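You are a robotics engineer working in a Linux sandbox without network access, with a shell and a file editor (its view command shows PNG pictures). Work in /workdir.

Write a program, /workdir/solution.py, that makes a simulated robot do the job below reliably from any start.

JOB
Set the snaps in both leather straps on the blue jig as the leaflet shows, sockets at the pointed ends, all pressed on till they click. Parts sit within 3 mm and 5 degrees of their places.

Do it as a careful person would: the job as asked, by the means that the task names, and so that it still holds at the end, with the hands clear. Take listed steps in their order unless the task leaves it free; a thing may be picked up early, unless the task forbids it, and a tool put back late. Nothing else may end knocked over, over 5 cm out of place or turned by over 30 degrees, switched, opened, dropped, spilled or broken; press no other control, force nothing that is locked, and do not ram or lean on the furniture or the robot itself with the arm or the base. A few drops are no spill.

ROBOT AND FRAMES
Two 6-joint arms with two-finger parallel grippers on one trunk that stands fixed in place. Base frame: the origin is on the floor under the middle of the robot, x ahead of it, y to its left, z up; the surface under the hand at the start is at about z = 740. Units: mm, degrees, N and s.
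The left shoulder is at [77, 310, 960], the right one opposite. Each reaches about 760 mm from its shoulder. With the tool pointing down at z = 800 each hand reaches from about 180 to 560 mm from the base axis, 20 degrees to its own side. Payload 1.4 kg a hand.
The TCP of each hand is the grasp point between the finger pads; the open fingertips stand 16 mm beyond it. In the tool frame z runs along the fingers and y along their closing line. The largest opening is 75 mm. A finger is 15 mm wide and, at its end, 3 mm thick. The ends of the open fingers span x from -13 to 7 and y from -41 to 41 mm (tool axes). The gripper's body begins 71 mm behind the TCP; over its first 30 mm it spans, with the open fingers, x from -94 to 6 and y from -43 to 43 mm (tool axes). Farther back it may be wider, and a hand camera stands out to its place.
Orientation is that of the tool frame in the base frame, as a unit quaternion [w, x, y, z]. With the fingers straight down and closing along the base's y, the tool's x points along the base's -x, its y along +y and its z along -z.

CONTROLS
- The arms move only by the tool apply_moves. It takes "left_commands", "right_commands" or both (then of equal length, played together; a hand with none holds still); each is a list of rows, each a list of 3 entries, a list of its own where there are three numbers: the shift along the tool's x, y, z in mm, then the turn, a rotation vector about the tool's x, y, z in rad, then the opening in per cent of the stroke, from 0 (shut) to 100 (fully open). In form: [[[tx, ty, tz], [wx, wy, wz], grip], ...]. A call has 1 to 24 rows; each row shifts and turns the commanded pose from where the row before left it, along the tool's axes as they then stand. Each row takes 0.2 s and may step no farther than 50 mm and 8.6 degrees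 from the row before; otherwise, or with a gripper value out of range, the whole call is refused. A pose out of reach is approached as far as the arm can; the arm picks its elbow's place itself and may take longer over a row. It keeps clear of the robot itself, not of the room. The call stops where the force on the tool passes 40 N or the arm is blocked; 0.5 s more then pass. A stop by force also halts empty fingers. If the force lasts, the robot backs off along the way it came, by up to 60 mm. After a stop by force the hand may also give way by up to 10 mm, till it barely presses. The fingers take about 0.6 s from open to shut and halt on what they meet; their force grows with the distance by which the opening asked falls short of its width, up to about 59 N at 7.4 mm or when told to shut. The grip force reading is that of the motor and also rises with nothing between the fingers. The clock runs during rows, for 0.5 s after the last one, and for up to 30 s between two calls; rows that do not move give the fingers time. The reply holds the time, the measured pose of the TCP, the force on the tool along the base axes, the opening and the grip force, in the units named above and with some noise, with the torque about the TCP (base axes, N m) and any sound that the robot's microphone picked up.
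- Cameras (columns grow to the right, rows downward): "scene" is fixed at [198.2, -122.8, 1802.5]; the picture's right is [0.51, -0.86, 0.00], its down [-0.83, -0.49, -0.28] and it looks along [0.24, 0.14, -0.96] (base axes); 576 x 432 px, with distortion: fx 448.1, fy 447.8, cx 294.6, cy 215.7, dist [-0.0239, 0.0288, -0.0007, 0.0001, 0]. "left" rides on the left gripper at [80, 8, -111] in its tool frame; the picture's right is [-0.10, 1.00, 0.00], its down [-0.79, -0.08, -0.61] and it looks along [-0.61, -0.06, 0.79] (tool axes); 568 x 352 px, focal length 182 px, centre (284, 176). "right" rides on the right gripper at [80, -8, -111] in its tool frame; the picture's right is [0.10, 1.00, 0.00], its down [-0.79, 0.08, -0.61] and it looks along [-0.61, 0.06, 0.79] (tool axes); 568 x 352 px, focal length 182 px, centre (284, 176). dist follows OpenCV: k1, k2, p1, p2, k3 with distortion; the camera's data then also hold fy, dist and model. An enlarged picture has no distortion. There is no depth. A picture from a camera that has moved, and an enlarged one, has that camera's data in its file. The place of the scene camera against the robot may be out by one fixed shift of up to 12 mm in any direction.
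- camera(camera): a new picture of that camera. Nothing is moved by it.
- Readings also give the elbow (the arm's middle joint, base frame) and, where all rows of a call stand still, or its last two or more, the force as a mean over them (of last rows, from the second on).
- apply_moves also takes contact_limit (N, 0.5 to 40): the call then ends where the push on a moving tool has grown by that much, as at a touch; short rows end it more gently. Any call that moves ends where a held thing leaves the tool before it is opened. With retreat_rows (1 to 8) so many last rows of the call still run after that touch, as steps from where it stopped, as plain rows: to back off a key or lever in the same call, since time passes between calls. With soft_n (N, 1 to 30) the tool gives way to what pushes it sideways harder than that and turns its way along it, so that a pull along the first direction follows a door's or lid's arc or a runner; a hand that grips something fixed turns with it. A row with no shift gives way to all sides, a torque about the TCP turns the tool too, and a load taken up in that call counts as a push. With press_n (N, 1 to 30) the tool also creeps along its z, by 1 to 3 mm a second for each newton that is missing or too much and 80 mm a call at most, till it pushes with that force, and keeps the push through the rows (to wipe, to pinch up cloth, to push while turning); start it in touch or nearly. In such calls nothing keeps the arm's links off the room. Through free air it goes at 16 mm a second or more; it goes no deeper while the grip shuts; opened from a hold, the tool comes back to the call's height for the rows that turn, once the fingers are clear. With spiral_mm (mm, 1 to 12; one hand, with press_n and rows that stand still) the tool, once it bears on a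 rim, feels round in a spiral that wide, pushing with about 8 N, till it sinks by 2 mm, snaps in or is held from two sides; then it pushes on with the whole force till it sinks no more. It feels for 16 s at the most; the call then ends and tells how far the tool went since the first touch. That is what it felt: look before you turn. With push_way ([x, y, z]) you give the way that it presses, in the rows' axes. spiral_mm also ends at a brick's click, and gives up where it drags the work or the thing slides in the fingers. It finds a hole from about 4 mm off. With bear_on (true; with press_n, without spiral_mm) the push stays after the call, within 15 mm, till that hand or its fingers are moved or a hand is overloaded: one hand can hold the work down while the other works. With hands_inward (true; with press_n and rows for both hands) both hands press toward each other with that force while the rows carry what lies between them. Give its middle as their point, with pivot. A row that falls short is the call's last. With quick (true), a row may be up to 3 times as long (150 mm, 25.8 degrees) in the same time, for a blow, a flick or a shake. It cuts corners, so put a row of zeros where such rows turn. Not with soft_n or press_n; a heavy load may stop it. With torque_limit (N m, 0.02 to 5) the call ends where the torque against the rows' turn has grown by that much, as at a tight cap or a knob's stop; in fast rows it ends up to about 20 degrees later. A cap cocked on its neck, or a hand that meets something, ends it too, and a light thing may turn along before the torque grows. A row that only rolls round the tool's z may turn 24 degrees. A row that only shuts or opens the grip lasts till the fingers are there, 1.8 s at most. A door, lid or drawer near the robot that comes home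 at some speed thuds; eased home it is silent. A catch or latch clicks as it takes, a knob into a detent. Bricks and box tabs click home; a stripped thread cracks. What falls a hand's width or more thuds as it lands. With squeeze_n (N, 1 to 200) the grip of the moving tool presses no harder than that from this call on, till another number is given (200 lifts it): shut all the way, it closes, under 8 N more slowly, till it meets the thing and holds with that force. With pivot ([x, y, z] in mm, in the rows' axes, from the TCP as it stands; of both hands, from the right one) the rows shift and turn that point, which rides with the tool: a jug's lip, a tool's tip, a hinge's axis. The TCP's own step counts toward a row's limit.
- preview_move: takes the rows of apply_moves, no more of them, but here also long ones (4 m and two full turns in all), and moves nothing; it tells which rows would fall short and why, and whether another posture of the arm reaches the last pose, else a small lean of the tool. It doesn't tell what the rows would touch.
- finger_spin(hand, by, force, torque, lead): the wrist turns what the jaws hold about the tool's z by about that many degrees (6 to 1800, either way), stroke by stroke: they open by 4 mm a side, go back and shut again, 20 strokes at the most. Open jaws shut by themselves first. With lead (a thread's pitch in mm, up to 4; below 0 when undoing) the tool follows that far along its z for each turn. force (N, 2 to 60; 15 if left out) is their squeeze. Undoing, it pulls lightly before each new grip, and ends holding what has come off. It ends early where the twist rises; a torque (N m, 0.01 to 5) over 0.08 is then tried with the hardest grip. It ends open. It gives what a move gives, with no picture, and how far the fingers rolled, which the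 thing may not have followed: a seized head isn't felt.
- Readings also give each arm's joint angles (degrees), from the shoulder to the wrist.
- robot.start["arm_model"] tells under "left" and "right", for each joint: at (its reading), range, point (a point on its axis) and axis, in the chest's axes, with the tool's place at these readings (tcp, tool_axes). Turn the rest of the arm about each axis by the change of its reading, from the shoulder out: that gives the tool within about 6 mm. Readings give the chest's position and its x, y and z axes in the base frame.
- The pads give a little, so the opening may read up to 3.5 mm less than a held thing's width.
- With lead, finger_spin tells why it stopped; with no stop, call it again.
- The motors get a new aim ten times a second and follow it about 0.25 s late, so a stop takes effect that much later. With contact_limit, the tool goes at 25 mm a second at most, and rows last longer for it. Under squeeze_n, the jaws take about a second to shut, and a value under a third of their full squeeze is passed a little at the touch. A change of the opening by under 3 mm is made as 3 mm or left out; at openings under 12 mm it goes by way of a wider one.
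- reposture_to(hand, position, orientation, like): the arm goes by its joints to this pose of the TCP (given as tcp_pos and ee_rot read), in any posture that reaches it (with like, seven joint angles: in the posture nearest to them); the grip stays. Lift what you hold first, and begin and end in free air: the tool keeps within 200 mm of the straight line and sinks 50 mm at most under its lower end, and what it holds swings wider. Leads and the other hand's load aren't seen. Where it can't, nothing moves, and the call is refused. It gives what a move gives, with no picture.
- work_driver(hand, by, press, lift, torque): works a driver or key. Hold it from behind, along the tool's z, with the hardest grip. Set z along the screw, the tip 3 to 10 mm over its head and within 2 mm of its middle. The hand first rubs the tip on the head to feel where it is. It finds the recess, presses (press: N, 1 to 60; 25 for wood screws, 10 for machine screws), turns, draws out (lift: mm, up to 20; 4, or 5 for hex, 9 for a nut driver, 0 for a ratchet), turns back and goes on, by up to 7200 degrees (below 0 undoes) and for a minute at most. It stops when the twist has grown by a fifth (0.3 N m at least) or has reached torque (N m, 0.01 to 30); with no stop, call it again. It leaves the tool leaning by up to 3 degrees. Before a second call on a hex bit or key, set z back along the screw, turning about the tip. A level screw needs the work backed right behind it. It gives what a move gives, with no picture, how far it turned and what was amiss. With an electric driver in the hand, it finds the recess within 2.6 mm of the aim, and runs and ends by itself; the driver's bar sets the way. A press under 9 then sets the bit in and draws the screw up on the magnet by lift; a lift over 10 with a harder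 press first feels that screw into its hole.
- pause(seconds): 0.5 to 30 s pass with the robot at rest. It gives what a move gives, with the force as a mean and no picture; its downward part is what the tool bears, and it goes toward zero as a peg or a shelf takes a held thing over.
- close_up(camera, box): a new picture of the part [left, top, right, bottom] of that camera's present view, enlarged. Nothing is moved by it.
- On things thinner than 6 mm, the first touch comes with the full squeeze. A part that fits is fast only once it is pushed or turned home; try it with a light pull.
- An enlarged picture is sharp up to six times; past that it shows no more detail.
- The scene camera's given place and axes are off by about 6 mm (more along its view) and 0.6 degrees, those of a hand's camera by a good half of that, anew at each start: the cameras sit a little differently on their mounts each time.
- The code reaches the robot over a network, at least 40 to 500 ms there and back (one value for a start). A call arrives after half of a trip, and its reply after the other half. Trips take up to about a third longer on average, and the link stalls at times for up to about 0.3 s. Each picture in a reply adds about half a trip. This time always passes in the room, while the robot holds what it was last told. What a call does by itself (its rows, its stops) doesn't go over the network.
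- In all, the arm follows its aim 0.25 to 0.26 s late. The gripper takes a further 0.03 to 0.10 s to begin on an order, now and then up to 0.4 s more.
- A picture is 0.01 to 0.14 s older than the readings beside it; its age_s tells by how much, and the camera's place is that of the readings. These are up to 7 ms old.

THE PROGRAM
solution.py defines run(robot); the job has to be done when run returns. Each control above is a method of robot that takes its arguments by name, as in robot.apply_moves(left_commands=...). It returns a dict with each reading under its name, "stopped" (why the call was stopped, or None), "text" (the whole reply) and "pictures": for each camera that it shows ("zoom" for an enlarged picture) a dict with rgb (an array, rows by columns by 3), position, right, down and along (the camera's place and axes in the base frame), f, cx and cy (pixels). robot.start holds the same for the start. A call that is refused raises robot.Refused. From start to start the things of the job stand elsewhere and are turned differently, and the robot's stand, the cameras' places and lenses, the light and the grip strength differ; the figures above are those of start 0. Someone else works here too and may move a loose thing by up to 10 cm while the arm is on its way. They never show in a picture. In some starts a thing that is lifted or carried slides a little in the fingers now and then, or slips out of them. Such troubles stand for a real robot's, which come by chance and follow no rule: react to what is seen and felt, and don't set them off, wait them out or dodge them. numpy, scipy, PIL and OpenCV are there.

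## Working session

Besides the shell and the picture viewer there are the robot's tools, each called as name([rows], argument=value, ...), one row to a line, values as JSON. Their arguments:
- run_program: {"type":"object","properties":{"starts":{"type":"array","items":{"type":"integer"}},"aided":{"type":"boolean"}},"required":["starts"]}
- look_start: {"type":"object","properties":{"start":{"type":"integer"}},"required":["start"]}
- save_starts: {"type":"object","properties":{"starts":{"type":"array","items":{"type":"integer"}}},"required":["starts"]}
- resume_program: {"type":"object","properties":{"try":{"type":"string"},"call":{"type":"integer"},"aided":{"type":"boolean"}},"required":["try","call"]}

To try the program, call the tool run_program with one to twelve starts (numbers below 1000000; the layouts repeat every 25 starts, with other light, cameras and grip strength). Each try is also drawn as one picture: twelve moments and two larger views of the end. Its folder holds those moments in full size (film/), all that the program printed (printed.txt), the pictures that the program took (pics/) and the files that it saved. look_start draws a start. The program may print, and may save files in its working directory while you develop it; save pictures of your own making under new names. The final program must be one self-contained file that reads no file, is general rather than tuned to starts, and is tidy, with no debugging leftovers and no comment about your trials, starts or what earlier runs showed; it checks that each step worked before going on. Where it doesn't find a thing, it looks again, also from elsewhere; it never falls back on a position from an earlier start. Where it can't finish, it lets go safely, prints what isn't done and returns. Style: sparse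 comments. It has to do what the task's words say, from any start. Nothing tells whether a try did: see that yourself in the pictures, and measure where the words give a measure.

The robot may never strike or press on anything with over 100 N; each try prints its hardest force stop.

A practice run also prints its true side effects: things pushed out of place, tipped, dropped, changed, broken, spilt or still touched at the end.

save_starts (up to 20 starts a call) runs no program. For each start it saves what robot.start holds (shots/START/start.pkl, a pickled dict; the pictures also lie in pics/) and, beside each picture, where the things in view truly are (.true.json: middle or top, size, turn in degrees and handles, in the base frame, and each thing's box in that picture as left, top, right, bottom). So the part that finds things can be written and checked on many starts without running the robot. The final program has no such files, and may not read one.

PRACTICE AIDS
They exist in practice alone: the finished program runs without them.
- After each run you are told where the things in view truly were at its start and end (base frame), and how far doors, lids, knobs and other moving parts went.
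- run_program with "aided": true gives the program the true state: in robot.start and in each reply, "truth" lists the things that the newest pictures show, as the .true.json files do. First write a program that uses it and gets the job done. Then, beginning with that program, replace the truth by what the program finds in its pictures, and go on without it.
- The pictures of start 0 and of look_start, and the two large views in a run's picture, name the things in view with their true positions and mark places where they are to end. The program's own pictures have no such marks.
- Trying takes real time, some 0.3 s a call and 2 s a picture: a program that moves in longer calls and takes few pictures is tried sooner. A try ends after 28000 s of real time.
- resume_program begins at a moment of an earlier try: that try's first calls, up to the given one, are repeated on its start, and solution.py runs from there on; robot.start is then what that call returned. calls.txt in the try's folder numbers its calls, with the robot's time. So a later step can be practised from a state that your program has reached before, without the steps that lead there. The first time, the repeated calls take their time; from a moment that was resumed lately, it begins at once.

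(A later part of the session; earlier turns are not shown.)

```bash
cd /workdir && sed -n 430,900p solution.py
```

```text
TABLE = 740.
HOLES, STANDS = (-85, -43, 43, 85), (-75, -25, 25, 75)
ROWS = {'brass': 24, 'nickel': -30}
POCKET_DEPTH, PEDESTAL, RAILS, LEATHER, STRAP_TOP = 3.6, 8., 14., 3.5, 3.8
WARM, BRIGHT = vec(1, 0, -1), vec(1, 1, 1) / 3


class Slab:
    """A flat thing; its frame lies in its top face. Its blocks are boxes that the hands keep clear of."""

    def __init__(self, name, outline, height, colour, step, farthest, bevel=0.):
        self.name, self.outline, self.height, self.farthest = name, outline, height, farthest
        creased, contour = height > 5, outline - bevel * np.sign(outline)
        self.edges = np.vstack([polygon(contour, 0, step=step, face=height, under=.7 * creased),
                                polygon(contour, -height, step=step, face=-height, over=3.5 * creased)]
                               + [polygon(outline, 0, step=-BRIGHT, face=height, over=.7)] * creased)
        self.corners = solid(outline, -height, 0)
        self.blocks = [(self.corners.min(0), self.corners.max(0))]
        self.paint = [(colour, outline, 1, -1), ('table', outline, -.7, 0)]


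def jig_shape():
    shape = Slab('jig', rectangle(-135, 135, -59, 59), 15.8, 'blue', WARM, 680)
    fence = [segment(vec(-135 * way, y, z), vec(135 * way, y, z), **looks) for way, y, z, looks in (
        (1, 53.5, 5.5, dict(step=-WARM, face=5.5, under=.7)), (1, 53.5, 0, dict(step=BRIGHT / 3 - WARM, face=-5.5, over=.7)),
        (1, 53.5, 5.5, dict(step=-BRIGHT, face=5.5, over=3.5)), (-1, 59.1, 5.5, dict(step=-WARM, face=21.3, under=.7)),
        (-1, 59.1, 5.5, dict(step=-BRIGHT, face=21.3, over=.7)), (-1, 59.1, 0, dict(step=-WARM, face=-5.5, over=3.5)))]
    x, y, z = shape.edges[:, :3].T
    fenced, labelled = (y > 58.5) & (z == 0), (y < -58.5) & (abs(x) < 48) & (shape.edges[:, 14] > 0)
    shape.edges = np.vstack([shape.edges[~fenced & ~labelled], *fence])
    shape.paint.append(('red', rectangle(-135, 135, 53, 59), 4, 2))
    shape.blocks.append(((-135, 53, 0), (135, 59, 6)))
    return shape


def board_shape():
    shape = Slab('board', rectangle(-105, 105, -55, 55), 12., 'wood', -WARM, 720, bevel=.5)
    shape.blocks += [((x - 6, y - 6, 0), (x + 6, y + 6, PEDESTAL)) for x in STANDS for y in (-26, 26)]
    return shape


def strap_shape(colour):
    outline = vec([-125.5, -3], [-110, -16], [108, -16], [108, 16], [-110, 16], [-125.5, 3])
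    shape = Slab(colour + ' strap', outline, LEATHER, colour, -WARM if colour == 'brown' else BRIGHT, 880)
    seams = [segment(vec(-100, y, .3), vec(100, y, .3), step=BRIGHT, thread=True) for y in (-13.25, 13.25)]
    holes = [circle(vec(x, 0, 0), 2.9, 12) for x in HOLES]
    ends = shape.edges[abs(shape.edges[:, 7]) < .95]
    shape.edges = np.vstack([shape.edges if colour == 'brown' else ends, *seams, *holes])
    return shape


class Turned:
    """A turned part, from its profile (radius, height) up the outside and in to the axis; its frame lies in its foot.

    Tiers (radius, height) are what the hands keep clear of; tilts are those at which it comes to rest.
    """

    def __init__(self, name, profile, tiers=(), tilts=()):
        self.name, self.profile, self.tilts = name, vec(*profile), tilts
        self.radius, self.height = self.profile.max(0)
        self.rings = np.vstack([circle(z * UP, r, int(12 + 4 * r)) for r, z in profile if r])
        self.corners = self.rings[::4, :3]
        self.middle = UP * np.mean([z for r, z in profile if r == self.radius])
        self.blocks = [((-r, -r, 0), (r, r, z)) for r, z in tiers]

    def resting(self, R, X):
        """The pose in which it lies, so turned, on a surface at X."""
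        return Pose(X - R @ self.middle * [1, 1, 0] - (self.corners @ R[2]).min() * UP, R)

    def edges(self, eye):
        """The rings and upright outlines that can be seen from a point in the part's frame."""
        side = unit(np.cross(UP, eye))
        walls = [edge_rows(s * r * side + np.outer(np.arange(z + .3, top, .6), UP), UP, s * side)
                 for (r, z), (above, top) in zip(self.profile, self.profile[1:]) if r == above and top > z + 1 for s in (-1, 1)]
        rows = np.vstack([self.rings, *walls])
        sight = rows[:, None, :3] + np.arange(.4, 16, .4)[:, None] * unit(eye)
        section = np.c_[norm(sight[..., :2], axis=2).ravel(), sight[..., 2].ravel()]
        body = np.zeros((200, 300), np.uint8)
        cv2.fillPoly(body, [np.round(np.vstack([[0, 0], self.profile]) * 10).astype(np.int32)], 1)
        blocked = sample(cv2.erode(body, np.ones((3, 3))), section.reshape(len(rows), -1, 2) * 10, cv2.INTER_NEAREST)
        return rows[~blocked.any(1)]


JIG = jig_shape()
POCKETS = vec(*product(HOLES, ROWS.values(), [0]))
POCKET, FILLED_POCKET = circle(0, 10.6, 20, step=BRIGHT), circle(0, 10.3, 20, step=-WARM)
BOARD = board_shape()
STRAPS = {'brass': strap_shape('brown'), 'nickel': strap_shape('black')}
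STRAP_ENDS = vec([HOLES[0], 0, 0], [HOLES[-1], 0, 0])
# The rails, their crossbar and the leaflet's stand, from the brown strap as it lies on them.
RACK = [((-74, -24.5, -18), (-62, 86, -3.5)), ((54, -24.5, -18), (66, 86, -3.5)), ((-68, 16, -18), (60, 46, -11)),
        ((-300, 90, -18), (300, 300, 40)), ((-300, 110, 40), (300, 300, 300))]
CAP = Turned('cap', [(8.6, 0), (10, 1.15), (10, 2.95), (9.25, 3.85), (7.75, 3.85), (7.4, 3.3), (2.25, 3.3), (2.25, 13), (1.2, 14), (0, 14)],
             [(9, 3.8), (2.2, 14)], (0, 128))
SOCKET = Turned('socket', [(9.5, 0), (9.5, 4.9), (8.45, 6.2), (6.85, 6.2), (6.1, 5.4), (6.1, 1.5), (2.5, 1.5), (2.5, 0)], [(8.5, 6.2)], (0, 90, 180))
STUD = Turned('stud', [(9.5, 0), (9.5, 1.4), (8.9, 2), (5, 2), (5, 4.8), (5.7, 6.2), (4.7, 8), (2.5, 8), (2.5, 0)],
              [(8.5, 2), (5, 8)], (0, 128, 180))
MOUTH = Turned('pocket', [(10.6, POCKET_DEPTH), (0, POCKET_DEPTH)])
POST = Turned('post', [(2.25, 0), (2.25, 5.8), (1.2, 6.8), (0, 6.8)])


def tumbles(tilts, step):
    """Ways that a turned part may lie."""
    return [about(2, way) @ about(1, tilt) for tilt in tilts
            for way in np.linspace(0, 360, max(1, round(360 / step * np.sin(np.radians(tilt)))), endpoint=False)]


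def gripper(opening):
    """Convex bodies that together cover the fingers and the palm, in the tool frame."""
    tip = [(7, -.3, 16.5), (7, 3.3, 16.5), (-6, -.3, 16.5), (-6, 3.3, 16.5), (7, -.3, -14), (7, 10.5, -14), (-28, -.3, -14)]
    root = [(7, -.3, -12), (7, 10, -12), (-26, -.3, -12), (7, -.3, -68), (7, 26, -55), (7, 26, -68), (-94, -.3, -72)]
    fingers = [(vec(*body) + [0, opening / 2, 0]) * [1, side, 1] for body in (tip, root) for side in (-1, 1)]
    return fingers + [solid(rectangle(-94, 8, -45, 45), -120, -63)]


def skin(opening):
    """Points all over the hand, with its camera and its motor, in the tool frame."""
    z = np.r_[-70:0:10, 0:17:4]
    back = np.interp(z, (-70, -14, 16), (-94, -28, -5))
    thick = np.interp(z, (-58, -14, 16), (26, 10.5, 3))
    fingers = [(x, side * (opening / 2 + t), z) for z, b, t in zip(z, back, thick)
               for x in np.linspace(b, 7, 6) for side in (-1, 1)]
    palm = [(x, y, -62) for x in np.linspace(-94, 6, 8) for y in (-43, -20, 0, 20, 43)]
    return np.vstack([fingers, palm, solid(rectangle(-135, -94, -35, 35), -190, -110), solid(rectangle(65, 100, -25, 25), -130, -100)])


class Obstacles:
    """Boxes, each given by a frame and two corners."""

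    def __init__(self, boxes):
        self.R = np.array([frame.R for frame, _, _ in boxes])
        self.low, self.high = (np.array([box[i] + box[0].p @ box[0].R for box in boxes])[:, None] for i in (1, 2))

    def clearance(self, X):
        """Least distance of points from them; negative inside one."""
        Y = X @ self.R
        beyond = np.maximum(self.low - Y, Y - self.high)
        return (norm(np.maximum(beyond, 0), axis=2) + np.minimum(beyond.max(2), 0)).min()


class Thing:
    """Something that lies on the table, rests on another thing or rides in a hand."""

    def __init__(self, shape, pose, base=None, metal=None):
        self.shape, self.metal, self.name = shape, metal, f'{metal} {shape.name}' if metal else shape.name
        self.put(pose, base)

    def put(self, pose, base=None):
        self.base, self.local, self.astray = base, base.pose.inv * pose if base else pose, False

    @property
    def pose(self):
        return self.base.pose * self.local if self.base else self.local

    @property
    def corners(self):
        return self.pose(self.shape.corners)

    def lose(self):
        self.put(self.pose)
        self.astray = True


# ---------------------------------------------------------------- where the hands truly are

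def spread(mm, deg):
    return np.diag(np.r_[np.broadcast_to(mm, 3), np.radians(np.broadcast_to(deg, 3))] ** 2)


class Belief:
    """Kalman filter over the landmarks' poses and each arm's errors: joint offsets, tool offset, a local remainder."""
    LOCAL = spread(2.5, .5)
    RESTING = spread((0, 0, .3), (.04, .04, 0))
    LEANING = spread((0, 0, 8), (5, 5, 0))
    ADRIFT = spread((100, 100, 0), (0, 0, 45))

    def __init__(self):
        self.x, self.P = np.zeros(0), np.zeros((0, 0))
        self.index, self.origin, self.posture = {}, {}, {}

    def enter(self, key, *doubts):
        start = len(self.x)
        self.P = block_diag(self.P, *doubts)
        self.x = np.r_[self.x, np.zeros(len(self.P) - start)]
        self.index[key] = np.arange(start, len(self.x))

    def add_arm(self, arm):
        self.enter(arm, np.diag(np.radians([.7, 1, 1.5, 2.5, 2.5, 2.5]) ** 2), spread(4, .5), self.LOCAL)
        self.posture[arm] = np.zeros(6)

    def add_landmark(self, thing, level=True):
        self.enter(thing, self.ADRIFT + (self.RESTING if level else self.LEANING))
        self.origin[thing] = thing.pose

    def forget(self, thing):
        self.origin.pop(thing, None)
        self.index.pop(thing, None)

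    def nearness(self, arm, q):
        return np.exp(-norm(q - self.posture[arm]) / 30)

    def true_tool(self, arm, read):
        joints, offset, local = self.x[self.index[arm]].reshape(3, 6)
        q = arm.linkage.joints(read)
        tool = arm.linkage.pose(q + np.degrees(joints)) * arm.linkage.pose(q).inv * read * Pose().nudged(offset)
        return tool.nudged(local * self.nearness(arm, q))

    def reading_for(self, arm, tool):
        read = tool
        for _ in range(3):
            read = read.nudged(self.true_tool(arm, read).twist_to(tool))
        return read

    def age(self, arm):
        """Lets the local remainder fade with the way that the arm has gone since the last look."""
        q, i = arm.joints, self.index[arm][12:]
        keep = min(self.nearness(arm, q), .99)
        self.x[i] *= keep
        self.P[i] *= keep
        self.P[:, i] *= keep
        self.P[np.ix_(i, i)] += (1 - keep ** 2) * self.LOCAL
        self.posture[arm] = q

    def sensitivity(self, arm, thing):
        tool, A = arm.pose, np.zeros((6, len(self.x)))
        errors = np.c_[arm.linkage.jacobian(self.posture[arm]), block_diag(tool.R, tool.R), np.eye(6)]
        A[:, self.index[arm]] = -carried(thing.pose.p - tool.p) @ errors
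        if thing in self.index:
            A[:, self.index[thing]] = np.eye(6)
        return A

    def doubt(self, arm, thing):
        A = self.sensitivity(arm, thing)
        return A @ self.P @ A.T

    def unsettle(self, thing):
        self.P[np.ix_(self.index[thing], self.index[thing])] += self.ADRIFT

    def learn(self, arm, thing, seen, doubt):
        """Takes over a landmark's pose as fitted in this arm's picture."""
        before, relative = self.doubt(arm, thing), arm.pose.inv * seen
        gain = self.P @ self.sensitivity(arm, thing).T @ np.linalg.inv(before)
        for _ in range(4):
            self.x += gain @ thing.pose.twist_to(arm.pose * relative)
            for landmark, origin in self.origin.items():
                landmark.put(origin.nudged(self.x[self.index[landmark]]))
        self.P -= gain @ (before - doubt) @ gain.T
        self.P = (self.P + self.P.T) / 2


# ---------------------------------------------------------------- one arm

def camera_pose(shot):
    return Pose(shot['position'], Rotation.from_matrix(np.c_[shot['right'], shot['down'], shot['along']]).as_matrix())


class Arm:
    """Keeps three poses apart: aim (commanded), read (from the motors) and pose (where the tool truly is)."""
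    STIFFNESS = vec(80, 80, 80, 10, 10, 10) * 1000
    FRICTION = vec(.3, 1., .55, .45, .45, .4)
    SCATTER = vec(.09, .18, .24, .18, .13, .12)
    STROKE = 75.

    def __init__(self, robot, hand, belief):
        self.robot, self.hand, self.belief = robot, hand, belief
        self.side = 1 if hand == 'left' else -1
        self.linkage = Linkage(robot.start['arm_model'][hand], vec(*robot.start['chest position']))
        self.clicks, self.blocked, self.shortfalls = 0, False, 0
        self.note(robot.start)
        self.aim, self.grip, self.load = self.read, self.STROKE, None
        shot = robot.start['pictures'][hand]
        self.mount = self.read_mount = self.read.inv * camera_pose(shot)
        self.friction = self.FRICTION
        self.view = vec(*shot['rgb'].shape[1::-1]), vec(shot['cx'], shot['cy']), shot['f']
        belief.add_arm(self)

    def note(self, reply):
        w, x, y, z = reply[self.hand + '_ee_rot']
        self.read = Pose(reply[self.hand + '_tcp_pos'], Rotation.from_quat([x, y, z, w]).as_matrix())
        self.opening, self.angles = reply[self.hand + '_gripper_width'], self.linkage.angles(reply[self.hand + '_joint angles'])
        self.listen(reply)

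    def listen(self, reply):
        self.clicks += bool(re.search('heard:.*(snap|click)', reply['text']))

    @property
    def pose(self):
        return self.belief.true_tool(self, self.read)

    @property
    def joints(self):
        return self.linkage.joints(self.read)

    @property
    def corners(self):
        return [self.pose(body) for body in gripper(self.opening)]

    def joints_for(self, pose):
        return self.linkage.joints(self.belief.reading_for(self, pose))

    def room(self, pose):
        return self.linkage.room(self.belief.reading_for(self, pose))

    def outward(self, X):
        return bearing(X - self.linkage.base)

    def distance(self, X):
        return norm((X - self.linkage.base)[:2])

    def drawn_in(self, aim, margin=1.):
        """The pose, brought toward the shoulder as far as it takes to reach it."""
        for _ in range(200):
            if self.linkage.solve(aim)[1] > margin:
                break
            aim = aim + unit(vec(*(self.linkage.base - aim.p)[:2], 0))
        return aim

    def send(self, aims, **options):
        """Runs through these commanded poses; False if the arm stopped on the way."""
        rows, at = [], self.aim
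        for aim in aims:
            way = at.twist_to(aim)
            count = int(max(norm(way[:3]) / 49, np.degrees(norm(way[3:])) / 8.5)) + 1
            for _ in range(count):
                rows.append([*(way.reshape(2, 3) / count @ at.R).tolist(), self.grip / self.STROKE * 100])
                at = at.nudged(way / count)
        for i in range(0, len(rows), 24):
            reply = self.robot.apply_moves(**{self.hand + '_commands': rows[i:i + 24]}, **options)
            self.note(reply)
            stopped = reply['stopped'] or 'out of reach' in reply['text']
            if stopped:
                break
        self.aim, self.blocked = self.read if stopped else at, bool(reply['stopped'])
        self.shortfalls = self.shortfalls + 1 if stopped else 0
        if self.load and 'left the tool' in str(stopped):
            self.send([self.aim] * 3)
        if self.load and not self.clicks and self.opening < 1.2:
            lost, self.load = self.load, None
            lost.lose()
            raise Setback(f'the {lost.name} has slipped out')
        return not stopped

    def hold(self, thing, pose):
        self.belief.forget(thing)
        thing.put(pose, self)
        self.load, self.clicks = thing, 0

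    def set_grip(self, opening, **options):
        self.grip = float(np.clip(opening, 0, self.STROKE))
        self.send([self.aim], **options)

    def route(self, start, goal):
        a, b = self.linkage.joints(start), self.linkage.joints(goal)
        count = int(max(abs(b - a).max() / 6, norm(goal.p - start.p) / 35)) + 1
        poses = [self.linkage.pose(a + (b - a) * k / count) for k in range(1, count)]
        floor = min(start.p[2], goal.p[2])
        return [self.drawn_in(p + max(floor - p.p[2], 0) * UP) for p in poses] + [goal]

    def travel(self, goal):
        """Goes through free air, by its joints, as far as it gets."""
        goal = self.drawn_in(self.belief.reading_for(self, goal))
        if not self.send(self.route(self.aim, goal)):
            self.send([self.drawn_in(self.read + 40 * UP)])
            self.send(self.route(self.aim, goal))

    def nudge(self, turn, free=True, pace=.7):
        """Turns the joints: the command leads each past its friction, then falls back so that it rests."""
        start, turn = self.angles, turn * (abs(turn) > .04)
        lead, count = np.sign(turn) * self.friction, min(int(abs(turn[:3]).max() / pace) + 2, 12)
        steps = [start + lead * min(k / 2, 1) + turn * min(k / count, 1) for k in range(1, count + 3)]
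        steps += [start + turn + lead * share for share in (.5, 0, 0)]
        if self.send([self.drawn_in(self.linkage.pose(q), -1.5) for q in steps]) and free:
            miss = np.clip(self.angles - self.linkage.joints(self.aim), -2 * self.SCATTER, 2 * self.SCATTER)
            self.aim = self.linkage.pose(self.angles - miss / 2)
            self.friction = np.clip(self.friction - .15 * miss * np.sign(turn), .5 * self.FRICTION, 1.6 * self.FRICTION)

    def shift(self, way, **options):
        self.nudge(self.linkage.joints(self.drawn_in(self.read + way)) - self.joints, **options)

    def rise(self, height):
        """Goes up until the TCP is this high."""
        if height > self.pose.p[2] + 4:
            self.shift((height - self.pose.p[2]) * UP, pace=1.5)

    def leverage(self, q, point):
        """Twist of a point in the tool's frame for a degree of each joint."""
        return np.radians(carried(self.linkage.pose(q).R @ point) @ self.linkage.jacobian(q))

    @property
    def tip(self):
        return self.load.local.p if self.load else vec(0, 0, 16)

    def settle(self, goal, mm, deg=2.5, slack=0., ease=1., tries=20):
        """Works the soft joints onto a pose, moving no more of them than needed; slack is allowed along the shoulder's arc.

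        Tells how many nudges it took.
        """
        target, axes = self.joints_for(goal), (goal * self.load.local).R if self.load else np.eye(3)
        effect = block_diag(axes.T, axes.T) @ self.leverage(target, self.tip)
        arc = effect[:, 1] / effect[2, 1]
        effect = np.linalg.solve(np.linalg.cholesky(spread(mm, deg) + slack ** 2 * np.outer(arc, arc)), effect)
        noise = (norm(effect, axis=0) * self.SCATTER) ** 2
        for done in range(tries):
            miss = effect @ (target - self.joints)
            if norm(miss) < (1 + done / 15 if done else ease):
                return done
            plans = []
            for chosen in product((0, 1), repeat=6):
                turn = np.linalg.pinv(effect * chosen) @ miss
                left = norm(miss - effect @ turn)
                plans.append(((left > .75, left ** 2 + .15 * noise @ chosen), turn))
            self.nudge(min(plans, key=lambda plan: plan[0])[1])
            if self.blocked:
                raise Setback(f'the {self.hand} hand is blocked')
            if done > 1 and self.shortfalls > 2:
                self.linkage.shunned.append(target)
                raise Setback(f'the {self.hand} hand does not reach its place')
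        return tries

    def over(self, goal, height):
        """The pose from which the shoulder alone lets the tool down onto the goal."""
        q = self.joints_for(goal)
        back = q + np.eye(6)[1] * height / self.leverage(q, self.tip)[2, 1]
        return self.belief.true_tool(self, self.linkage.pose(back))

    def dip(self, depth):
        """Sinks by the shoulder alone, which adds no scatter to the side; it bears lightly on what it meets."""
        self.nudge(-np.eye(6)[1] * depth / self.leverage(self.joints, self.tip)[2, 1], free=False, pace=.4)

    def push(self, rest, forces):
        """Winds up the joints from these angles so that the tip pushes with one force after another."""
        levers = np.degrees(self.leverage(rest, self.tip)[:3])
        self.send([self.linkage.pose(rest + np.degrees(force @ levers / self.STIFFNESS)) for force in forces])

    def rock(self, sink, force=5.):
        """Bears down with a push that circles, so that what sticks on a chamfer slides down it."""
        circling = [force * (.5 * min(k / 3, 1) * heading(45 * k) - UP) for k in range(18)]
        self.push(self.linkage.joints(self.read + -sink * UP), [*circling, -force * UP, *[-2 * UP] * 3])

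    def relax(self):
        for _ in range(2):
            self.send([self.aim.nudged(self.aim.twist_to(self.read) / 2), self.read])

    def picture(self, zoom=1., at=None):
        """A picture, enlarged around a point if asked, taken anew while the hand still swings."""
        if zoom == 1:
            reply = self.robot.camera(camera=self.hand)
        else:
            (size, centre, f), d = self.view, (self.pose * self.mount).inv(at)
            middle = np.clip(centre + f * d[:2] / max(d[2], 5), size / zoom / 2, size - size / zoom / 2)
            box = np.r_[middle - size / zoom / 2, middle + size / zoom / 2]
            reply = self.robot.close_up(camera=self.hand, box=box.round(1).tolist())
        self.listen(reply)
        shot = reply['pictures'][self.hand if zoom == 1 else 'zoom']
        before, self.read = self.read, camera_pose(shot) * self.read_mount.inv
        self.angles = self.joints
        if norm(self.read.p - before.p) > 2.2:
            return self.picture(zoom, at)
        return Picture(shot, self.pose * self.mount, self.corners)

    def calibrate(self):
        """Finds where the camera sits against the fingers, from their tips at two openings over bare table."""
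        marks = []
        for opening in (self.STROKE, 35):
            self.set_grip(opening)
            picture = self.picture(4., self.pose([5, 0, 14]))
            picture.pose = self.mount
            for side in (-1, 1):
                tip = vec(5.3, side * (self.opening / 2 + 1.73), 15.5)
                marks.append((picture, tip, dark_tip(picture, tip)))
```

```bash
cd /workdir && sed -n 900,1400p solution.py
```

```text
                marks.append((picture, tip, dark_tip(picture, tip)))

        def misfit(twist):
            for picture, _, _ in marks:
                picture.pose = self.mount.nudged(twist)
            gaps = [(picture.pixel(tip) - uv) / .3 for picture, tip, uv in marks]
            return np.r_[np.ravel(gaps), twist / [3, 3, 3, .006, .006, .006]]

        fit = least_squares(misfit, np.zeros(6), x_scale=[1, 1, 1, .005, .005, .005])
        if abs(fit.fun).max() < 4:
            self.mount = self.mount.nudged(fit.x)
            return True
        return False


# ---------------------------------------------------------------- what is where

class Scene:
    def __init__(self, robot):
        self.belief = Belief()
        self.arms = [Arm(robot, hand, self.belief) for hand in ('left', 'right')]
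        self.jig, self.rack, self.boards, self.parts, self.straps = None, None, [], [], {}

    @property
    def landmarks(self):
        return list(self.belief.origin)

    @property
    def loose(self):
        return [*self.parts, *self.straps.values()]

    def at_rest(self, but=None):
        return [thing for thing in dict.fromkeys(self.landmarks + self.loose) if thing is not but and thing.base not in self.arms and not thing.astray]

    def obstacles(self, but=None):
        boxes = [(thing.pose, *block) for thing in self.at_rest(but) for block in thing.shape.blocks]
        return Obstacles(boxes + [(self.rack, *block) for block in RACK if self.rack])

    def floor(self, X):
        """The point under X on the table or on a flat thing."""
        levels = [TABLE]
        for thing in self.at_rest():
            at = thing.pose.inv(X)[:2]
            sunk = POCKET_DEPTH * (thing is self.jig and norm(POCKETS[:, :2] - at, axis=1).min() < 7)
            levels += [thing.pose.p[2] + high[2] - sunk for low, high in thing.shape.blocks
                       if isinstance(thing.shape, Slab) and all(low[:2] < at) and all(at < high[:2])]
        return vec(X[0], X[1], max(levels))

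    def screens(self, thing, pose=None):
        """Bodies that may hide some of a thing's edges."""
        pose = pose or thing.pose
        return [(pose * other.local)(other.shape.corners) if other.base is thing else other.corners
                for other in self.loose if other is not thing and not other.astray and other.pose.p[2] > pose.p[2] - 1]

    def edges(self, thing):
        if thing.shape is not JIG:
            return thing.shape.edges
        caps = [part.local.p for part in self.parts if part.base is thing]
        return np.vstack([JIG.edges, *(moved(FILLED_POCKET if any(norm(cap - at) < 9 for cap in caps) else POCKET, Pose(at)) for at in POCKETS)])

    def fit(self, arm, picture, thing, start=None):
        doubt = self.belief.doubt(arm, thing)
        return fit_edges(picture, self.edges(thing), thing.pose, doubt, self.screens(thing, start), start, 2 if start else 0)

    def search(self, arm, picture, thing, radius, count, turn=90):
        """Fits of a flat thing wherever its colours show within radius of its expected place, turned no more than this."""
        shape, expected = thing.shape, thing.pose
        reverse = flat((shape.outline[:, 0].min() + shape.outline[:, 0].max(), 0, 0), 180)
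        for guess in islice(sweep(picture, shape, expected.p[2], expected.p, radius), count):
            doubt = self.belief.doubt(arm, Thing(shape, guess)) + Belief.RESTING + Belief.ADRIFT
            fits = [fit_edges(picture, self.edges(thing), start, doubt, self.screens(thing, start), slack=8)
                    for start in (guess, guess * reverse) if abs(wrap(start.yaw - expected.yaw)) <= turn + 1]
            yield max(fits, key=lambda fit: fit.share)

    def adopt(self, arm, picture, thing, fit):
        self.belief.learn(arm, thing, fit.pose, fit.doubt)
        picture.pose = arm.pose * arm.mount

    def register(self, arm, picture, thing, care):
        """Fits a landmark: 'seek' also looks for it elsewhere, 'track' trusts that it is in place, 'aside' takes a clear fit only."""
        fit = self.fit(arm, picture, thing)
        if care == 'seek' and fit.share < .7:
            found = max(self.search(arm, picture, thing, 130, 2), key=lambda fit: fit.share, default=fit)
            way = thing.pose.twist_to(found.pose)
            shifted = way @ np.linalg.solve(self.belief.doubt(arm, thing), way) > 60
            if found.share > max(fit.share + .1, .68 if shifted and thing not in self.loose else .55):
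                if shifted:
                    self.belief.unsettle(thing)
                fit = self.fit(arm, picture, thing, found.pose)
        if fit.share < (.7 if care == 'aside' else .45) and not (care == 'track' and fit.bulk > .55):
            return False
        self.adopt(arm, picture, thing, fit)
        return True

    def look(self, arm, needed=None, care='track'):
        """A wide picture, by which the arm finds its true pose against the landmarks in view; None if the needed one is not there."""
        picture = arm.picture()
        self.belief.age(arm)
        picture.pose = arm.pose * arm.mount
        if needed and not self.register(arm, picture, needed, care):
            return None
        for rank, thing in enumerate(sorted(self.landmarks, key=lambda thing: norm(thing.pose.p - arm.pose.p))):
            if thing is not needed and thing.shape.height > 5 and (rank == 0 or norm((thing.pose.p - arm.pose.p)[:2]) < 220):
                self.register(arm, picture, thing, 'seek' if rank == 0 and not needed else 'aside')
        return picture

    def discover(self, arm, picture, shape, around, radius, least=.7, yaw=None):
        """Landmarks of this shape that the picture shows and that are not yet known."""
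        for found in self.search(arm, picture, Thing(shape, flat(around, yaw or 0)), radius, 3, 180 if yaw is None else 90):
            if found.share > least and all(norm(found.pose.p - known.pose.p) > 105 for known in self.landmarks if known.shape is shape):
                thing = Thing(shape, flat((*found.pose.p[:2], around[2]), found.pose.yaw))
                self.belief.add_landmark(thing)
                self.adopt(arm, picture, thing, self.fit(arm, picture, thing, found.pose))
                yield thing

    def close_up(self, arm, X):
        return arm.picture(np.clip(norm(X - (arm.pose * arm.mount).p) / 36, 1.5, 6), X + 4 * UP)

    def match(self, picture, part, poses, reach, hidden=()):
        """For each of these poses of a part: how well the picture shows it so within reach, and where at that level."""
        level = poses[0].p[2]
        free = picture.without([*hidden, *(other.corners for other in self.loose if other is not part and other.pose.p[2] > level + 5 and not other.astray)])
        matches = [match_shape(picture, part.shape.edges(pose.inv(picture.pose.p)), pose, reach, free) for pose in poses]
        return [(score, Pose(picture.on_level(uv, pose.p[2]), pose.R)) for (uv, score), pose in zip(matches, poses)]

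    def update(self, picture, part, reach=4.):
        """Brings a part's place up to date, on its base or in the fingers."""
        (score, pose), = self.match(picture, part, [part.pose], reach)
        if score < .15:
            if part.base not in self.arms:
                part.lose()
            raise Setback(f'the {part.name} is not where it was')
        if not part.base:
            # A flat view tells a loose part's level rather than its distance.
            sight = pose.p - picture.pose.p
            weighted = sight * [1, 1, 16]
            pose += sight * ((part.pose.p - pose.p) @ weighted) / (sight @ weighted)
        part.put(pose, part.base)

    def turn_in_hand(self, picture, part):
        """Finds roughly how a part has turned between the fingers; tells by how much, and how far it may have slid."""
        turns, sight, ways = range(-50, 51, 5), unit(part.pose.p - picture.pose.p), []
        poses = [part.pose.turned(part.base.pose.R[:, 1], deg, part.pose(.6 * part.shape.height * UP)) for deg in turns]
        for reach in (2, 8):
            for deg, pose, (score, found) in zip(turns, poses, self.match(picture, part, poses, reach)):
                slide, face_on = norm(np.cross(found.p - pose.p, sight)), abs(sight @ pose.R[:, 2])
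                odds = (.9 - abs(deg) / 400 if deg else 1) * (1 - slide / 35) * min(.8 + face_on, 1)
                ways.append((score * odds, (pose, deg, reach)))
        pose, deg, reach = ranked(ways)[0]
        part.put(pose, part.base)
        return deg, reach

    def measure(self, picture, part, depth, tilt=0.):
        """Also finds a part's distance, which its size tells, and its tilt, given how doubtful they are. Tells how well it fits."""
        held = part.base in self.arms
        turn, reach = self.turn_in_hand(picture, part) if held else (0, 9)
        tilt, before = tilt + 3 * bool(turn), part.pose
        self.update(picture, part, reach)
        sight = unit(part.pose.p - picture.pose.p)
        slide = norm(np.cross(before.p - part.pose.p, sight))
        edges = part.shape.edges(part.pose.inv(picture.pose.p))
        if slide > 1.2 and held or depth > 2:
            depths = np.arange(-12, 12.1, 1.5)
            start = before.p + np.cross(sight, np.cross(part.pose.p - before.p, sight))
            scores = np.array([match_shape(picture, edges, Pose(start + d * sight, before.R), 1)[1] for d in depths])
            weights = np.maximum(scores - .8 * scores.max(), 0) + 1e-9
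            part.put(Pose(start + sight * (weights @ depths) / weights.sum(), before.R), part.base)
        slide, across = slide * held, picture.pose.R[:, 0]
        turning = np.outer(across, across) if held else np.eye(3) - np.outer(before.R[:, 2], before.R[:, 2])
        doubt = spread(.3, .2) + block_diag(np.outer(sight, sight) * (depth + slide) ** 2, turning * np.radians(tilt + slide) ** 2)
        fit = fit_edges(picture, edges, part.pose, doubt, slack=.6)
        if fit.bulk > .55:
            part.put(fit.pose, part.base)
        return fit.bulk

    def identify(self, pictures, part, ground, reach, tilts=None):
        """Takes a part to lie near a point in the way that the pictures show best; tells whether it is there."""
        shape, hidden = part.shape, self.lookalikes(part)
        tilts = tilts or {np.clip(tilt + more, 0, 180) for tilt in shape.tilts for more in (-15, 0, 15)} | {30, 165}

        def best(turns, ground, reach):
            views = [self.match(picture, part, [shape.resting(R, ground) for R in turns], reach, hidden) for picture in pictures]
            scores = np.mean([[score for score, _ in view] for view in views], 0)
            odds = [(1.5 if tilt < 45 else 1) * (1.06 if round(tilt) in shape.tilts else 1) for tilt in map(tipped, turns)]
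            i = np.argmax((scores - .1) * odds)
            return scores[i], views[-1][i][1]

        score, pose = best(tumbles(tilts, 18), ground, reach)
        score, pose = best([pose.R @ R for R in tumbles((0, 5, 10), 4)], vec(*pose(shape.middle)[:2], ground[2]), 2 + 2 * len(pictures))
        picture = pictures[-1]
        bulk = fit_edges(picture, shape.edges(pose.inv(picture.pose.p)), pose, spread(1, 3), hidden, slack=.6).bulk
        inside = picture.pixel(pose(shape.corners * [.7, .7, 1]))
        red, green, blue = sample(picture.rgb, inside).T + 8
        alike = (blue < .6 * green) & (green > .6 * red) if part.metal == 'brass' else abs(blue / red - .95) < .25
        metal = np.mean(alike * sample(picture.without(hidden), inside, cv2.INTER_NEAREST))
        if score + bulk < .8 or metal < .5:
            return False
        part.put(pose)
        return True

    def lookalikes(self, part):
        return [other.corners for other in self.parts if other is not part and (part.shape is CAP or other.shape is not CAP)]

    def glimpses(self, arm, part, around):
        """Points within some 60 mm on which a lost part may lie, the likeliest first."""
        shape, picture, matches = part.shape, arm.picture(2., around), []
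        for x, y in product((-40, 0, 40), repeat=2):
            poses = [shape.resting(R, self.floor(around + (x, y, 0))) for R in tumbles(shape.tilts, 40)]
            matches += self.match(picture, part, poses, 21, self.lookalikes(part))
        spots = ranked((score, pose(shape.middle)) for score, pose in matches if score > .17)
        while spots:
            uv = picture.pixel(spots[0])
            spots = [spot for spot in spots if norm(picture.pixel(spot) - uv) > 16 * picture.scale(spot)]
            grounds = [self.floor(picture.on_level(uv, level + shape.middle[2])) for level in TABLE + np.arange(20, -1, -4)]
            yield min(grounds, key=lambda ground: norm(picture.pixel(ground + shape.middle) - uv))

    def retrieve(self, arm, picture, strap):
        """Looks for a lost strap, which may lie on other things, and makes it a landmark again."""
        shape, last, fits = strap.shape, strap.pose, []
        for level in TABLE + LEATHER + vec(0, RAILS, 26):
            guess = Thing(shape, flat((*last.p[:2], level), last.yaw))
            doubt = self.belief.doubt(arm, guess) + Belief.ADRIFT + Belief.LEANING
            for start in [guess.pose, *(found.pose for found in self.search(arm, picture, guess, 160, 2))]:
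                fit = fit_edges(picture, shape.edges, start, doubt, self.screens(strap, start), slack=5)
                if all(norm(fit.pose.p - other.pose.p) > 20 for other in self.straps.values() if other is not strap):
                    fits.append(fit)
        best = max(fits, key=lambda fit: fit.share + fit.bulk, default=None)
        if not best or best.share < .45:
            return False
        level = abs(best.pose(STRAP_ENDS)[:, 2] - TABLE - LEATHER).max() < 5
        strap.put(flat((*best.pose.p[:2], TABLE + LEATHER), best.pose.yaw) if level else best.pose)
        self.belief.add_landmark(strap, level)
        self.adopt(arm, picture, strap, self.fit(arm, picture, strap, best.pose))
        return True

    def fit_held(self, arm, picture):
        """Brings a strap's place in the fingers up to date."""
        strap, pivot = arm.load, arm.pose([0, 0, 14])
        along, across, up = strap.pose.R.T
        carry = carried(strap.pose.p - pivot) @ block_diag(strap.pose.R, strap.pose.R)
        fit = fit_edges(picture, strap.shape.edges, strap.pose, carry @ spread((1.5, .6, .6), (1, 1.2, .6)) @ carry.T)
        if fit.share < .6:
            doubt = carry @ spread((5, 1, 2), (3, 4, 2)) @ carry.T
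            starts = [strap.pose.turned(up, yaw, pivot).turned(across, pitch, pivot) + slide * along
                      for yaw, pitch, slide in product((-4, -2, 0, 2, 4), (-8, 0, 8), (-7, 0, 7))]
            best = max((fit_edges(picture, strap.shape.edges, start, doubt, slack=3) for start in starts), key=lambda fit: fit.share + fit.bulk)
            fit = best if best.share + best.bulk > fit.share + fit.bulk + .15 else fit
        if fit.share > .3:
            strap.put(fit.pose, arm)
        return fit.share > .3

    def stock(self, arm, board):
        """How yellow a board's parts are, and which of them stands where on it."""
        picture = arm.picture(2., board.pose.p + PEDESTAL * UP)
        layouts = []
        for way in (1, -1):
            places = [(shape, board.pose * Pose((way * x, way * y, PEDESTAL)))
                      for x, top in zip(STANDS, (SOCKET, STUD) * 2) for shape, y in ((CAP, -26), (top, 26))]
            score = sum(match_shape(picture, shape.edges(place.inv(picture.pose.p)), place, 1.5)[1] for shape, place in places)
            layouts.append((score, places))
        places = max(layouts, key=lambda layout: layout[0])[1]
        on_parts = picture.free > picture.without([place(shape.corners) for shape, place in places])
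        level = np.log(picture.rgb[on_parts] + 8)
        return np.median(level[:, 1] - level[:, 2]), [Thing(shape, place, board) for shape, place in places]


# ---------------------------------------------------------------- getting about

CARRY = TABLE + 75
# Places to look from: back from a thing, above it, and the hand's turn.
VANTAGES = (20, 130, 0), (30, 210, 0), (0, 170, 55), (0, 170, -55), (110, 240, 0)


class Worker:
    def __init__(self, robot):
        self.scene = Scene(robot)
        self.arms, self.active = self.scene.arms, None
        self.searches, self.misses = 0, []

    def park(self, arm):
        arm.rise(CARRY + 20)
        arm.travel(Pose((250, 380 * arm.side, 880), attitude(20 * arm.side, 0)))

    def take_up(self, arm):
        """Lets this arm work, with the other one out of its way."""
        if self.active not in (None, arm):
            self.park(self.active)
        self.active = arm

    def nearest(self, X):
        return min(self.arms, key=lambda arm: arm.distance(X))

    def handy(self, X):
        return self.active if self.active.distance(X) < 450 else self.nearest(X)

    def fly(self, arm, goal):
        self.take_up(arm)
        arm.rise(CARRY)
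        arm.travel(goal + max(CARRY - goal.p[2], 0) * UP)

    def overlook(self, arm, X, back=60., height=130., turn=0.):
        """Brings the hand to where its camera sees a point clear of the fingers."""
        toward, far = arm.outward(X), np.clip((arm.distance(X) - 440) / 6, 0, 35)
        R = attitude(toward + turn * (1 - far / 35), max(far, 5 if turn else 10))
        self.fly(arm, Pose(X - heading(toward) * back + height * UP, R))

    def locate(self, arm, thing):
        """Looks for a landmark from one place after another."""
        for vantage in VANTAGES:
            self.overlook(arm, thing.pose.p, *vantage)
            picture = self.scene.look(arm, thing, 'seek')
            if picture:
                return picture
        if thing in self.scene.loose:
            self.scene.belief.forget(thing)
            thing.lose()
            raise Setback(f'the {thing.name} is not where it was')
        raise Trouble(f'the {thing.name} is not found')

    def hover(self, arm, thing, goal):
        """Brings the hand to a pose that depends on a landmark, and makes sure that this is still where it was."""
        care = 'seek'
        for _ in range(4):
            self.fly(arm, goal())
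            picture = self.scene.look(arm, thing, care)
            if picture and norm((goal().p - arm.pose.p)[:2]) < 30:
                return picture
            if not picture:
                self.locate(arm, thing)
            if arm.room(goal()) < -25:
                break
            care = 'track'
        raise Setback(f'the {arm.hand} hand does not get to its place')

    def check(self, arm, thing):
        picture = self.scene.look(arm, thing)
        if not picture:
            raise Setback(f'the {thing.name} is not where it was')
        if arm.load and isinstance(arm.load.shape, Slab):
            self.scene.fit_held(arm, picture)

    def close_in(self, arm, thing, goal, mm, closer=None, **options):
        """Settles on a pose that depends on a landmark, and on what a closer look adds, till a new look agrees."""
        arm.settle(goal(), np.maximum(mm, 1.8) if closer else mm, **options)
        for looks in range(7):
            if thing:
                self.check(arm, thing)
            if closer:
                closer()
            if not arm.settle(goal(), mm, ease=1.3 + .3 * looks, **options):
                return
        raise Setback(f'the {arm.hand} hand does not come to rest')

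    def survey(self):
        scene = self.scene
        for arm in self.arms:
            self.park(arm)
        for arm in self.arms:
            for x, y, z, lean in ((250, 340, 900, -10), (250, 340, 845, 0), (230, 260, 870, 8), (260, 200, 830, -8), (240, 300, 930, -14)):
                arm.travel(Pose((x, y * arm.side, z), attitude(10 * arm.side, lean)))
                if arm.calibrate():
                    break
            else:
                raise Trouble(f'the {arm.hand} fingertips are not seen')
        for x, y, toward, lean in ((330, 230, -12, 28), (330, 350, 15, 25), (380, 90, -25, 22)):
            for arm in self.arms:
                self.take_up(arm)
                arm.grip = 20
                arm.travel(Pose((x, y * arm.side, 990), attitude(toward * arm.side, lean)))
                picture = scene.look(arm)
                scene.jig = scene.jig or next(scene.discover(arm, picture, JIG, vec(480, 0, TABLE + JIG.height), 400), None)
                scene.boards += scene.discover(arm, picture, BOARD, vec(480, 0, TABLE + BOARD.height), 520)
            if scene.jig and len(scene.boards) >= 2:
                break
        else:
            raise Trouble('the jig and the two boards with the parts are not all found')
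        stocks = []
        for board in sorted(scene.boards, key=lambda board: board.pose.p[1]):
            arm = self.nearest(board.pose.p)
            self.locate(arm, board)
            stocks.append(scene.stock(arm, board))
        for metal, (_, parts) in zip(('nickel', 'brass'), sorted(stocks, key=lambda stock: stock[0])):
            scene.parts += [Thing(part.shape, part.pose, part.base, metal) for part in parts]
        self.find_straps()

    def find_straps(self):
        scene, level, brown = self.scene, TABLE + RAILS + LEATHER, None
        for y in (0, -110, 110, -220, 220):
            around = vec(660, y, level)
            arm = self.nearest(around)
            self.overlook(arm, around, 90, 170)
            picture = scene.look(arm)
            brown = brown or next(scene.discover(arm, picture, STRAPS['brass'], around, 220, .45), None)
            black = brown and next(scene.discover(arm, picture, STRAPS['nickel'], brown.pose([0, 64, 0]), 30, .45, brown.pose.yaw), None)
            if black:
                scene.straps, scene.rack = {'brass': brown, 'nickel': black}, brown.pose
                return
        raise Trouble('the straps are not found')


# ---------------------------------------------------------------- caps, sockets and studs

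# Opening before and after the grip, height of the fingertips over the part's foot, squeeze, height of the way in over its seat.
Grip = namedtuple('Grip', 'wide shut height squeeze mouth')
POST_HEIGHT = 6.6
GRIPS = {CAP: Grip(24, 3.3, 6.8, 30, POCKET_DEPTH), SOCKET: Grip(33, 17, 2.4, 200, POST_HEIGHT), STUD: Grip(26, 9.5, 4.1, 200, POST_HEIGHT)}
ACROSS = Grip(31, 18, 1, 30, 0)
LEANS = range(-44, 49, 4)
FINGERTIPS = vec([-6, 0, 16], [7, 0, 16])
# After a miss the aim is varied, outward and to the side.
STRAYS = vec([0, 0, 0], [0, 0, 0], [-1.1, 0, 0], [.6, 1, 0], [.6, -1, 0], [-1.1, 1.6, 0], [-1.1, -1.6, 0], [1.9, 0, 0])


def grip_pose(arm, shape, foot, lean):
    toward = arm.outward(foot)
    R = attitude(toward, lean)
    corner = foot + GRIPS[shape].height * UP - heading(toward) * np.clip(6.5 - lean / 7, 1.5, 5)
    return Pose(corner - R @ [6.5, 0, 16], R)


def cross_grip(part, toward, lean, lift):
    """The hand across the widest place of a part that lies anyhow, with the fingertips at least lift above what it lies on."""
    R = attitude(toward, lean)
    tool = Pose(part.pose(part.shape.middle) - R @ [.5 + lean / 10, 0, 12], R)
    return tool + max(part.corners[:, 2].min() + lift - tool(FINGERTIPS)[:, 2].min(), 0) * UP


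def place_pose(arm, foot):
    held = arm.load.local
    R = about(2, arm.outward(foot) - bearing(held.R[1]) + 90) @ held.R.T
    return Pose(foot - R @ held.p, R)


def lean_for(arm, shape, *feet):
    """The least lean that leaves the arm room at all these places, most at the last; infinite if it does not reach them."""
    for lean in range(10, 39, 2):
        tools = [grip_pose(arm, shape, foot + 12 * UP, lean) for foot in feet]
        want = min(5 + 3.2 * (38 - lean), 50)
        if min(map(arm.room, tools)) > min(want, 15) and arm.linkage.solve(tools[-1])[1] > want:
            return lean
    return np.inf


class Setter(Worker):
    def find_part(self, part):
        """Searches around the place where a part was lost, and makes sure from a second side."""
        scene, last, turned = self.scene, part.pose.p, VANTAGES[2:4]
        tiles = sorted((last + (x, y, 0) for x, y in product(range(-300, 301, 100), repeat=2)), key=lambda X: norm(X - last))
        rounds = (tiles[:1], VANTAGES[:1] + turned), (tiles[1:21], VANTAGES[:1]), (tiles[1:9], turned), (tiles[21:], VANTAGES[:1])
        for X, vantage in (view for views in rounds for view in product(*views)):
            if not 170 < X[0] < 780 or abs(X[1]) > 640:
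                continue
            arm = self.handy(X)
            arm.grip = ACROSS.wide
            self.overlook(arm, scene.floor(X), *vantage)
            scene.look(arm)
            for ground in islice(scene.glimpses(arm, part, scene.floor(X)), 4):
                first = scene.close_up(arm, ground)
                if scene.identify([first], part, ground, 10):
                    ground = scene.floor(part.pose(part.shape.middle))
                    part.lose()
                    self.searches += 1
                    self.overlook(arm, ground, 10, 110, (50, -50, 25, -25)[self.searches % 4])
                    scene.look(arm)
                    if scene.identify([first, scene.close_up(arm, ground)], part, ground, 10):
                        return
        raise Trouble(f'the {part.name} is lost')

    def fetch(self, part, seat):
        """Picks a part up, if possible with a hand that also reaches its seat; one that has fallen over or lies cramped is set down anew."""
        shape, grip, obstacles = part.shape, GRIPS[part.shape], self.scene.obstacles(part)
        foot = lambda: part.pose(grip.height * UP) - grip.height * UP
        plain = tipped(part.pose.R) < (25 if shape is CAP else 14) and len(self.misses) < 2
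        for feet in ((foot(), self.scene.jig.pose(seat)), (foot(),)) * bool(plain):
            lean, _, arm = min((lean_for(arm, shape, *feet), arm.distance(feet[-1]), arm) for arm in self.arms)
            tool = lambda: grip_pose(arm, shape, foot(), lean)
            if lean < np.inf and (part.base or obstacles.clearance(tool()(skin(grip.wide))) > 0):
                return self.pick(arm, part, grip, tool)
        arm, *way = self.way_across(part)
        self.pick(arm, part, ACROSS, lambda: cross_grip(part, *way))
        self.put_down(arm, seat)

    def way_across(self, part):
        """The hand and the cross grip that have the most room and view, let the part be stood up, and have not failed."""
        obstacles, plans, points = self.scene.obstacles(part), [], skin(ACROSS.wide)
        axis, base = part.pose.R[:, 2], vec(*part.pose(part.shape.middle)[:2], part.corners[:, 2].min() + 2)
        for toward, lean, lift in product(bearing(axis) + np.arange(0, 360, 15), LEANS[1:], (1, 3, 5, 9, 13)):
            tool = cross_grip(part, toward, lean, lift)
            skew = abs(tool.R[:, 1] @ axis)
            for arm in self.arms if skew < .4 and lift < max(np.ptp(part.corners[:, 2]) - 2, 4) else ():
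                room = min(arm.room(tool), arm.room(tool + 45 * UP))
                gap = obstacles.clearance(tool(points)) if room > 3 else -np.inf
                if gap > -5:
                    view = obstacles.clearance(np.linspace(base, tool(arm.mount.p) + 7 * UP, 28)[3:])
                    tilt = min(tipped(attitude(0, last) @ tool.R.T @ part.pose.R) for last in LEANS)
                    merit = min(room, 20) / 8 + min(gap, 3, 3 * gap + 2) + min(view, 6) / 2
                    cost = np.interp(tilt, (20, 60, 70, 180), (0, 1.5, 4, 22)) + abs(lean - 5) / 20 + 12 * skew + lift / 2
                    tried = sum(4 * np.exp(-norm(unspin(tool.R @ miss.T)) / .5) for miss in self.misses)
                    plans.append((merit - cost - tried, (arm, toward, lean, lift)))
        if not plans:
            raise Trouble(f'the {part.name} is out of reach')
```

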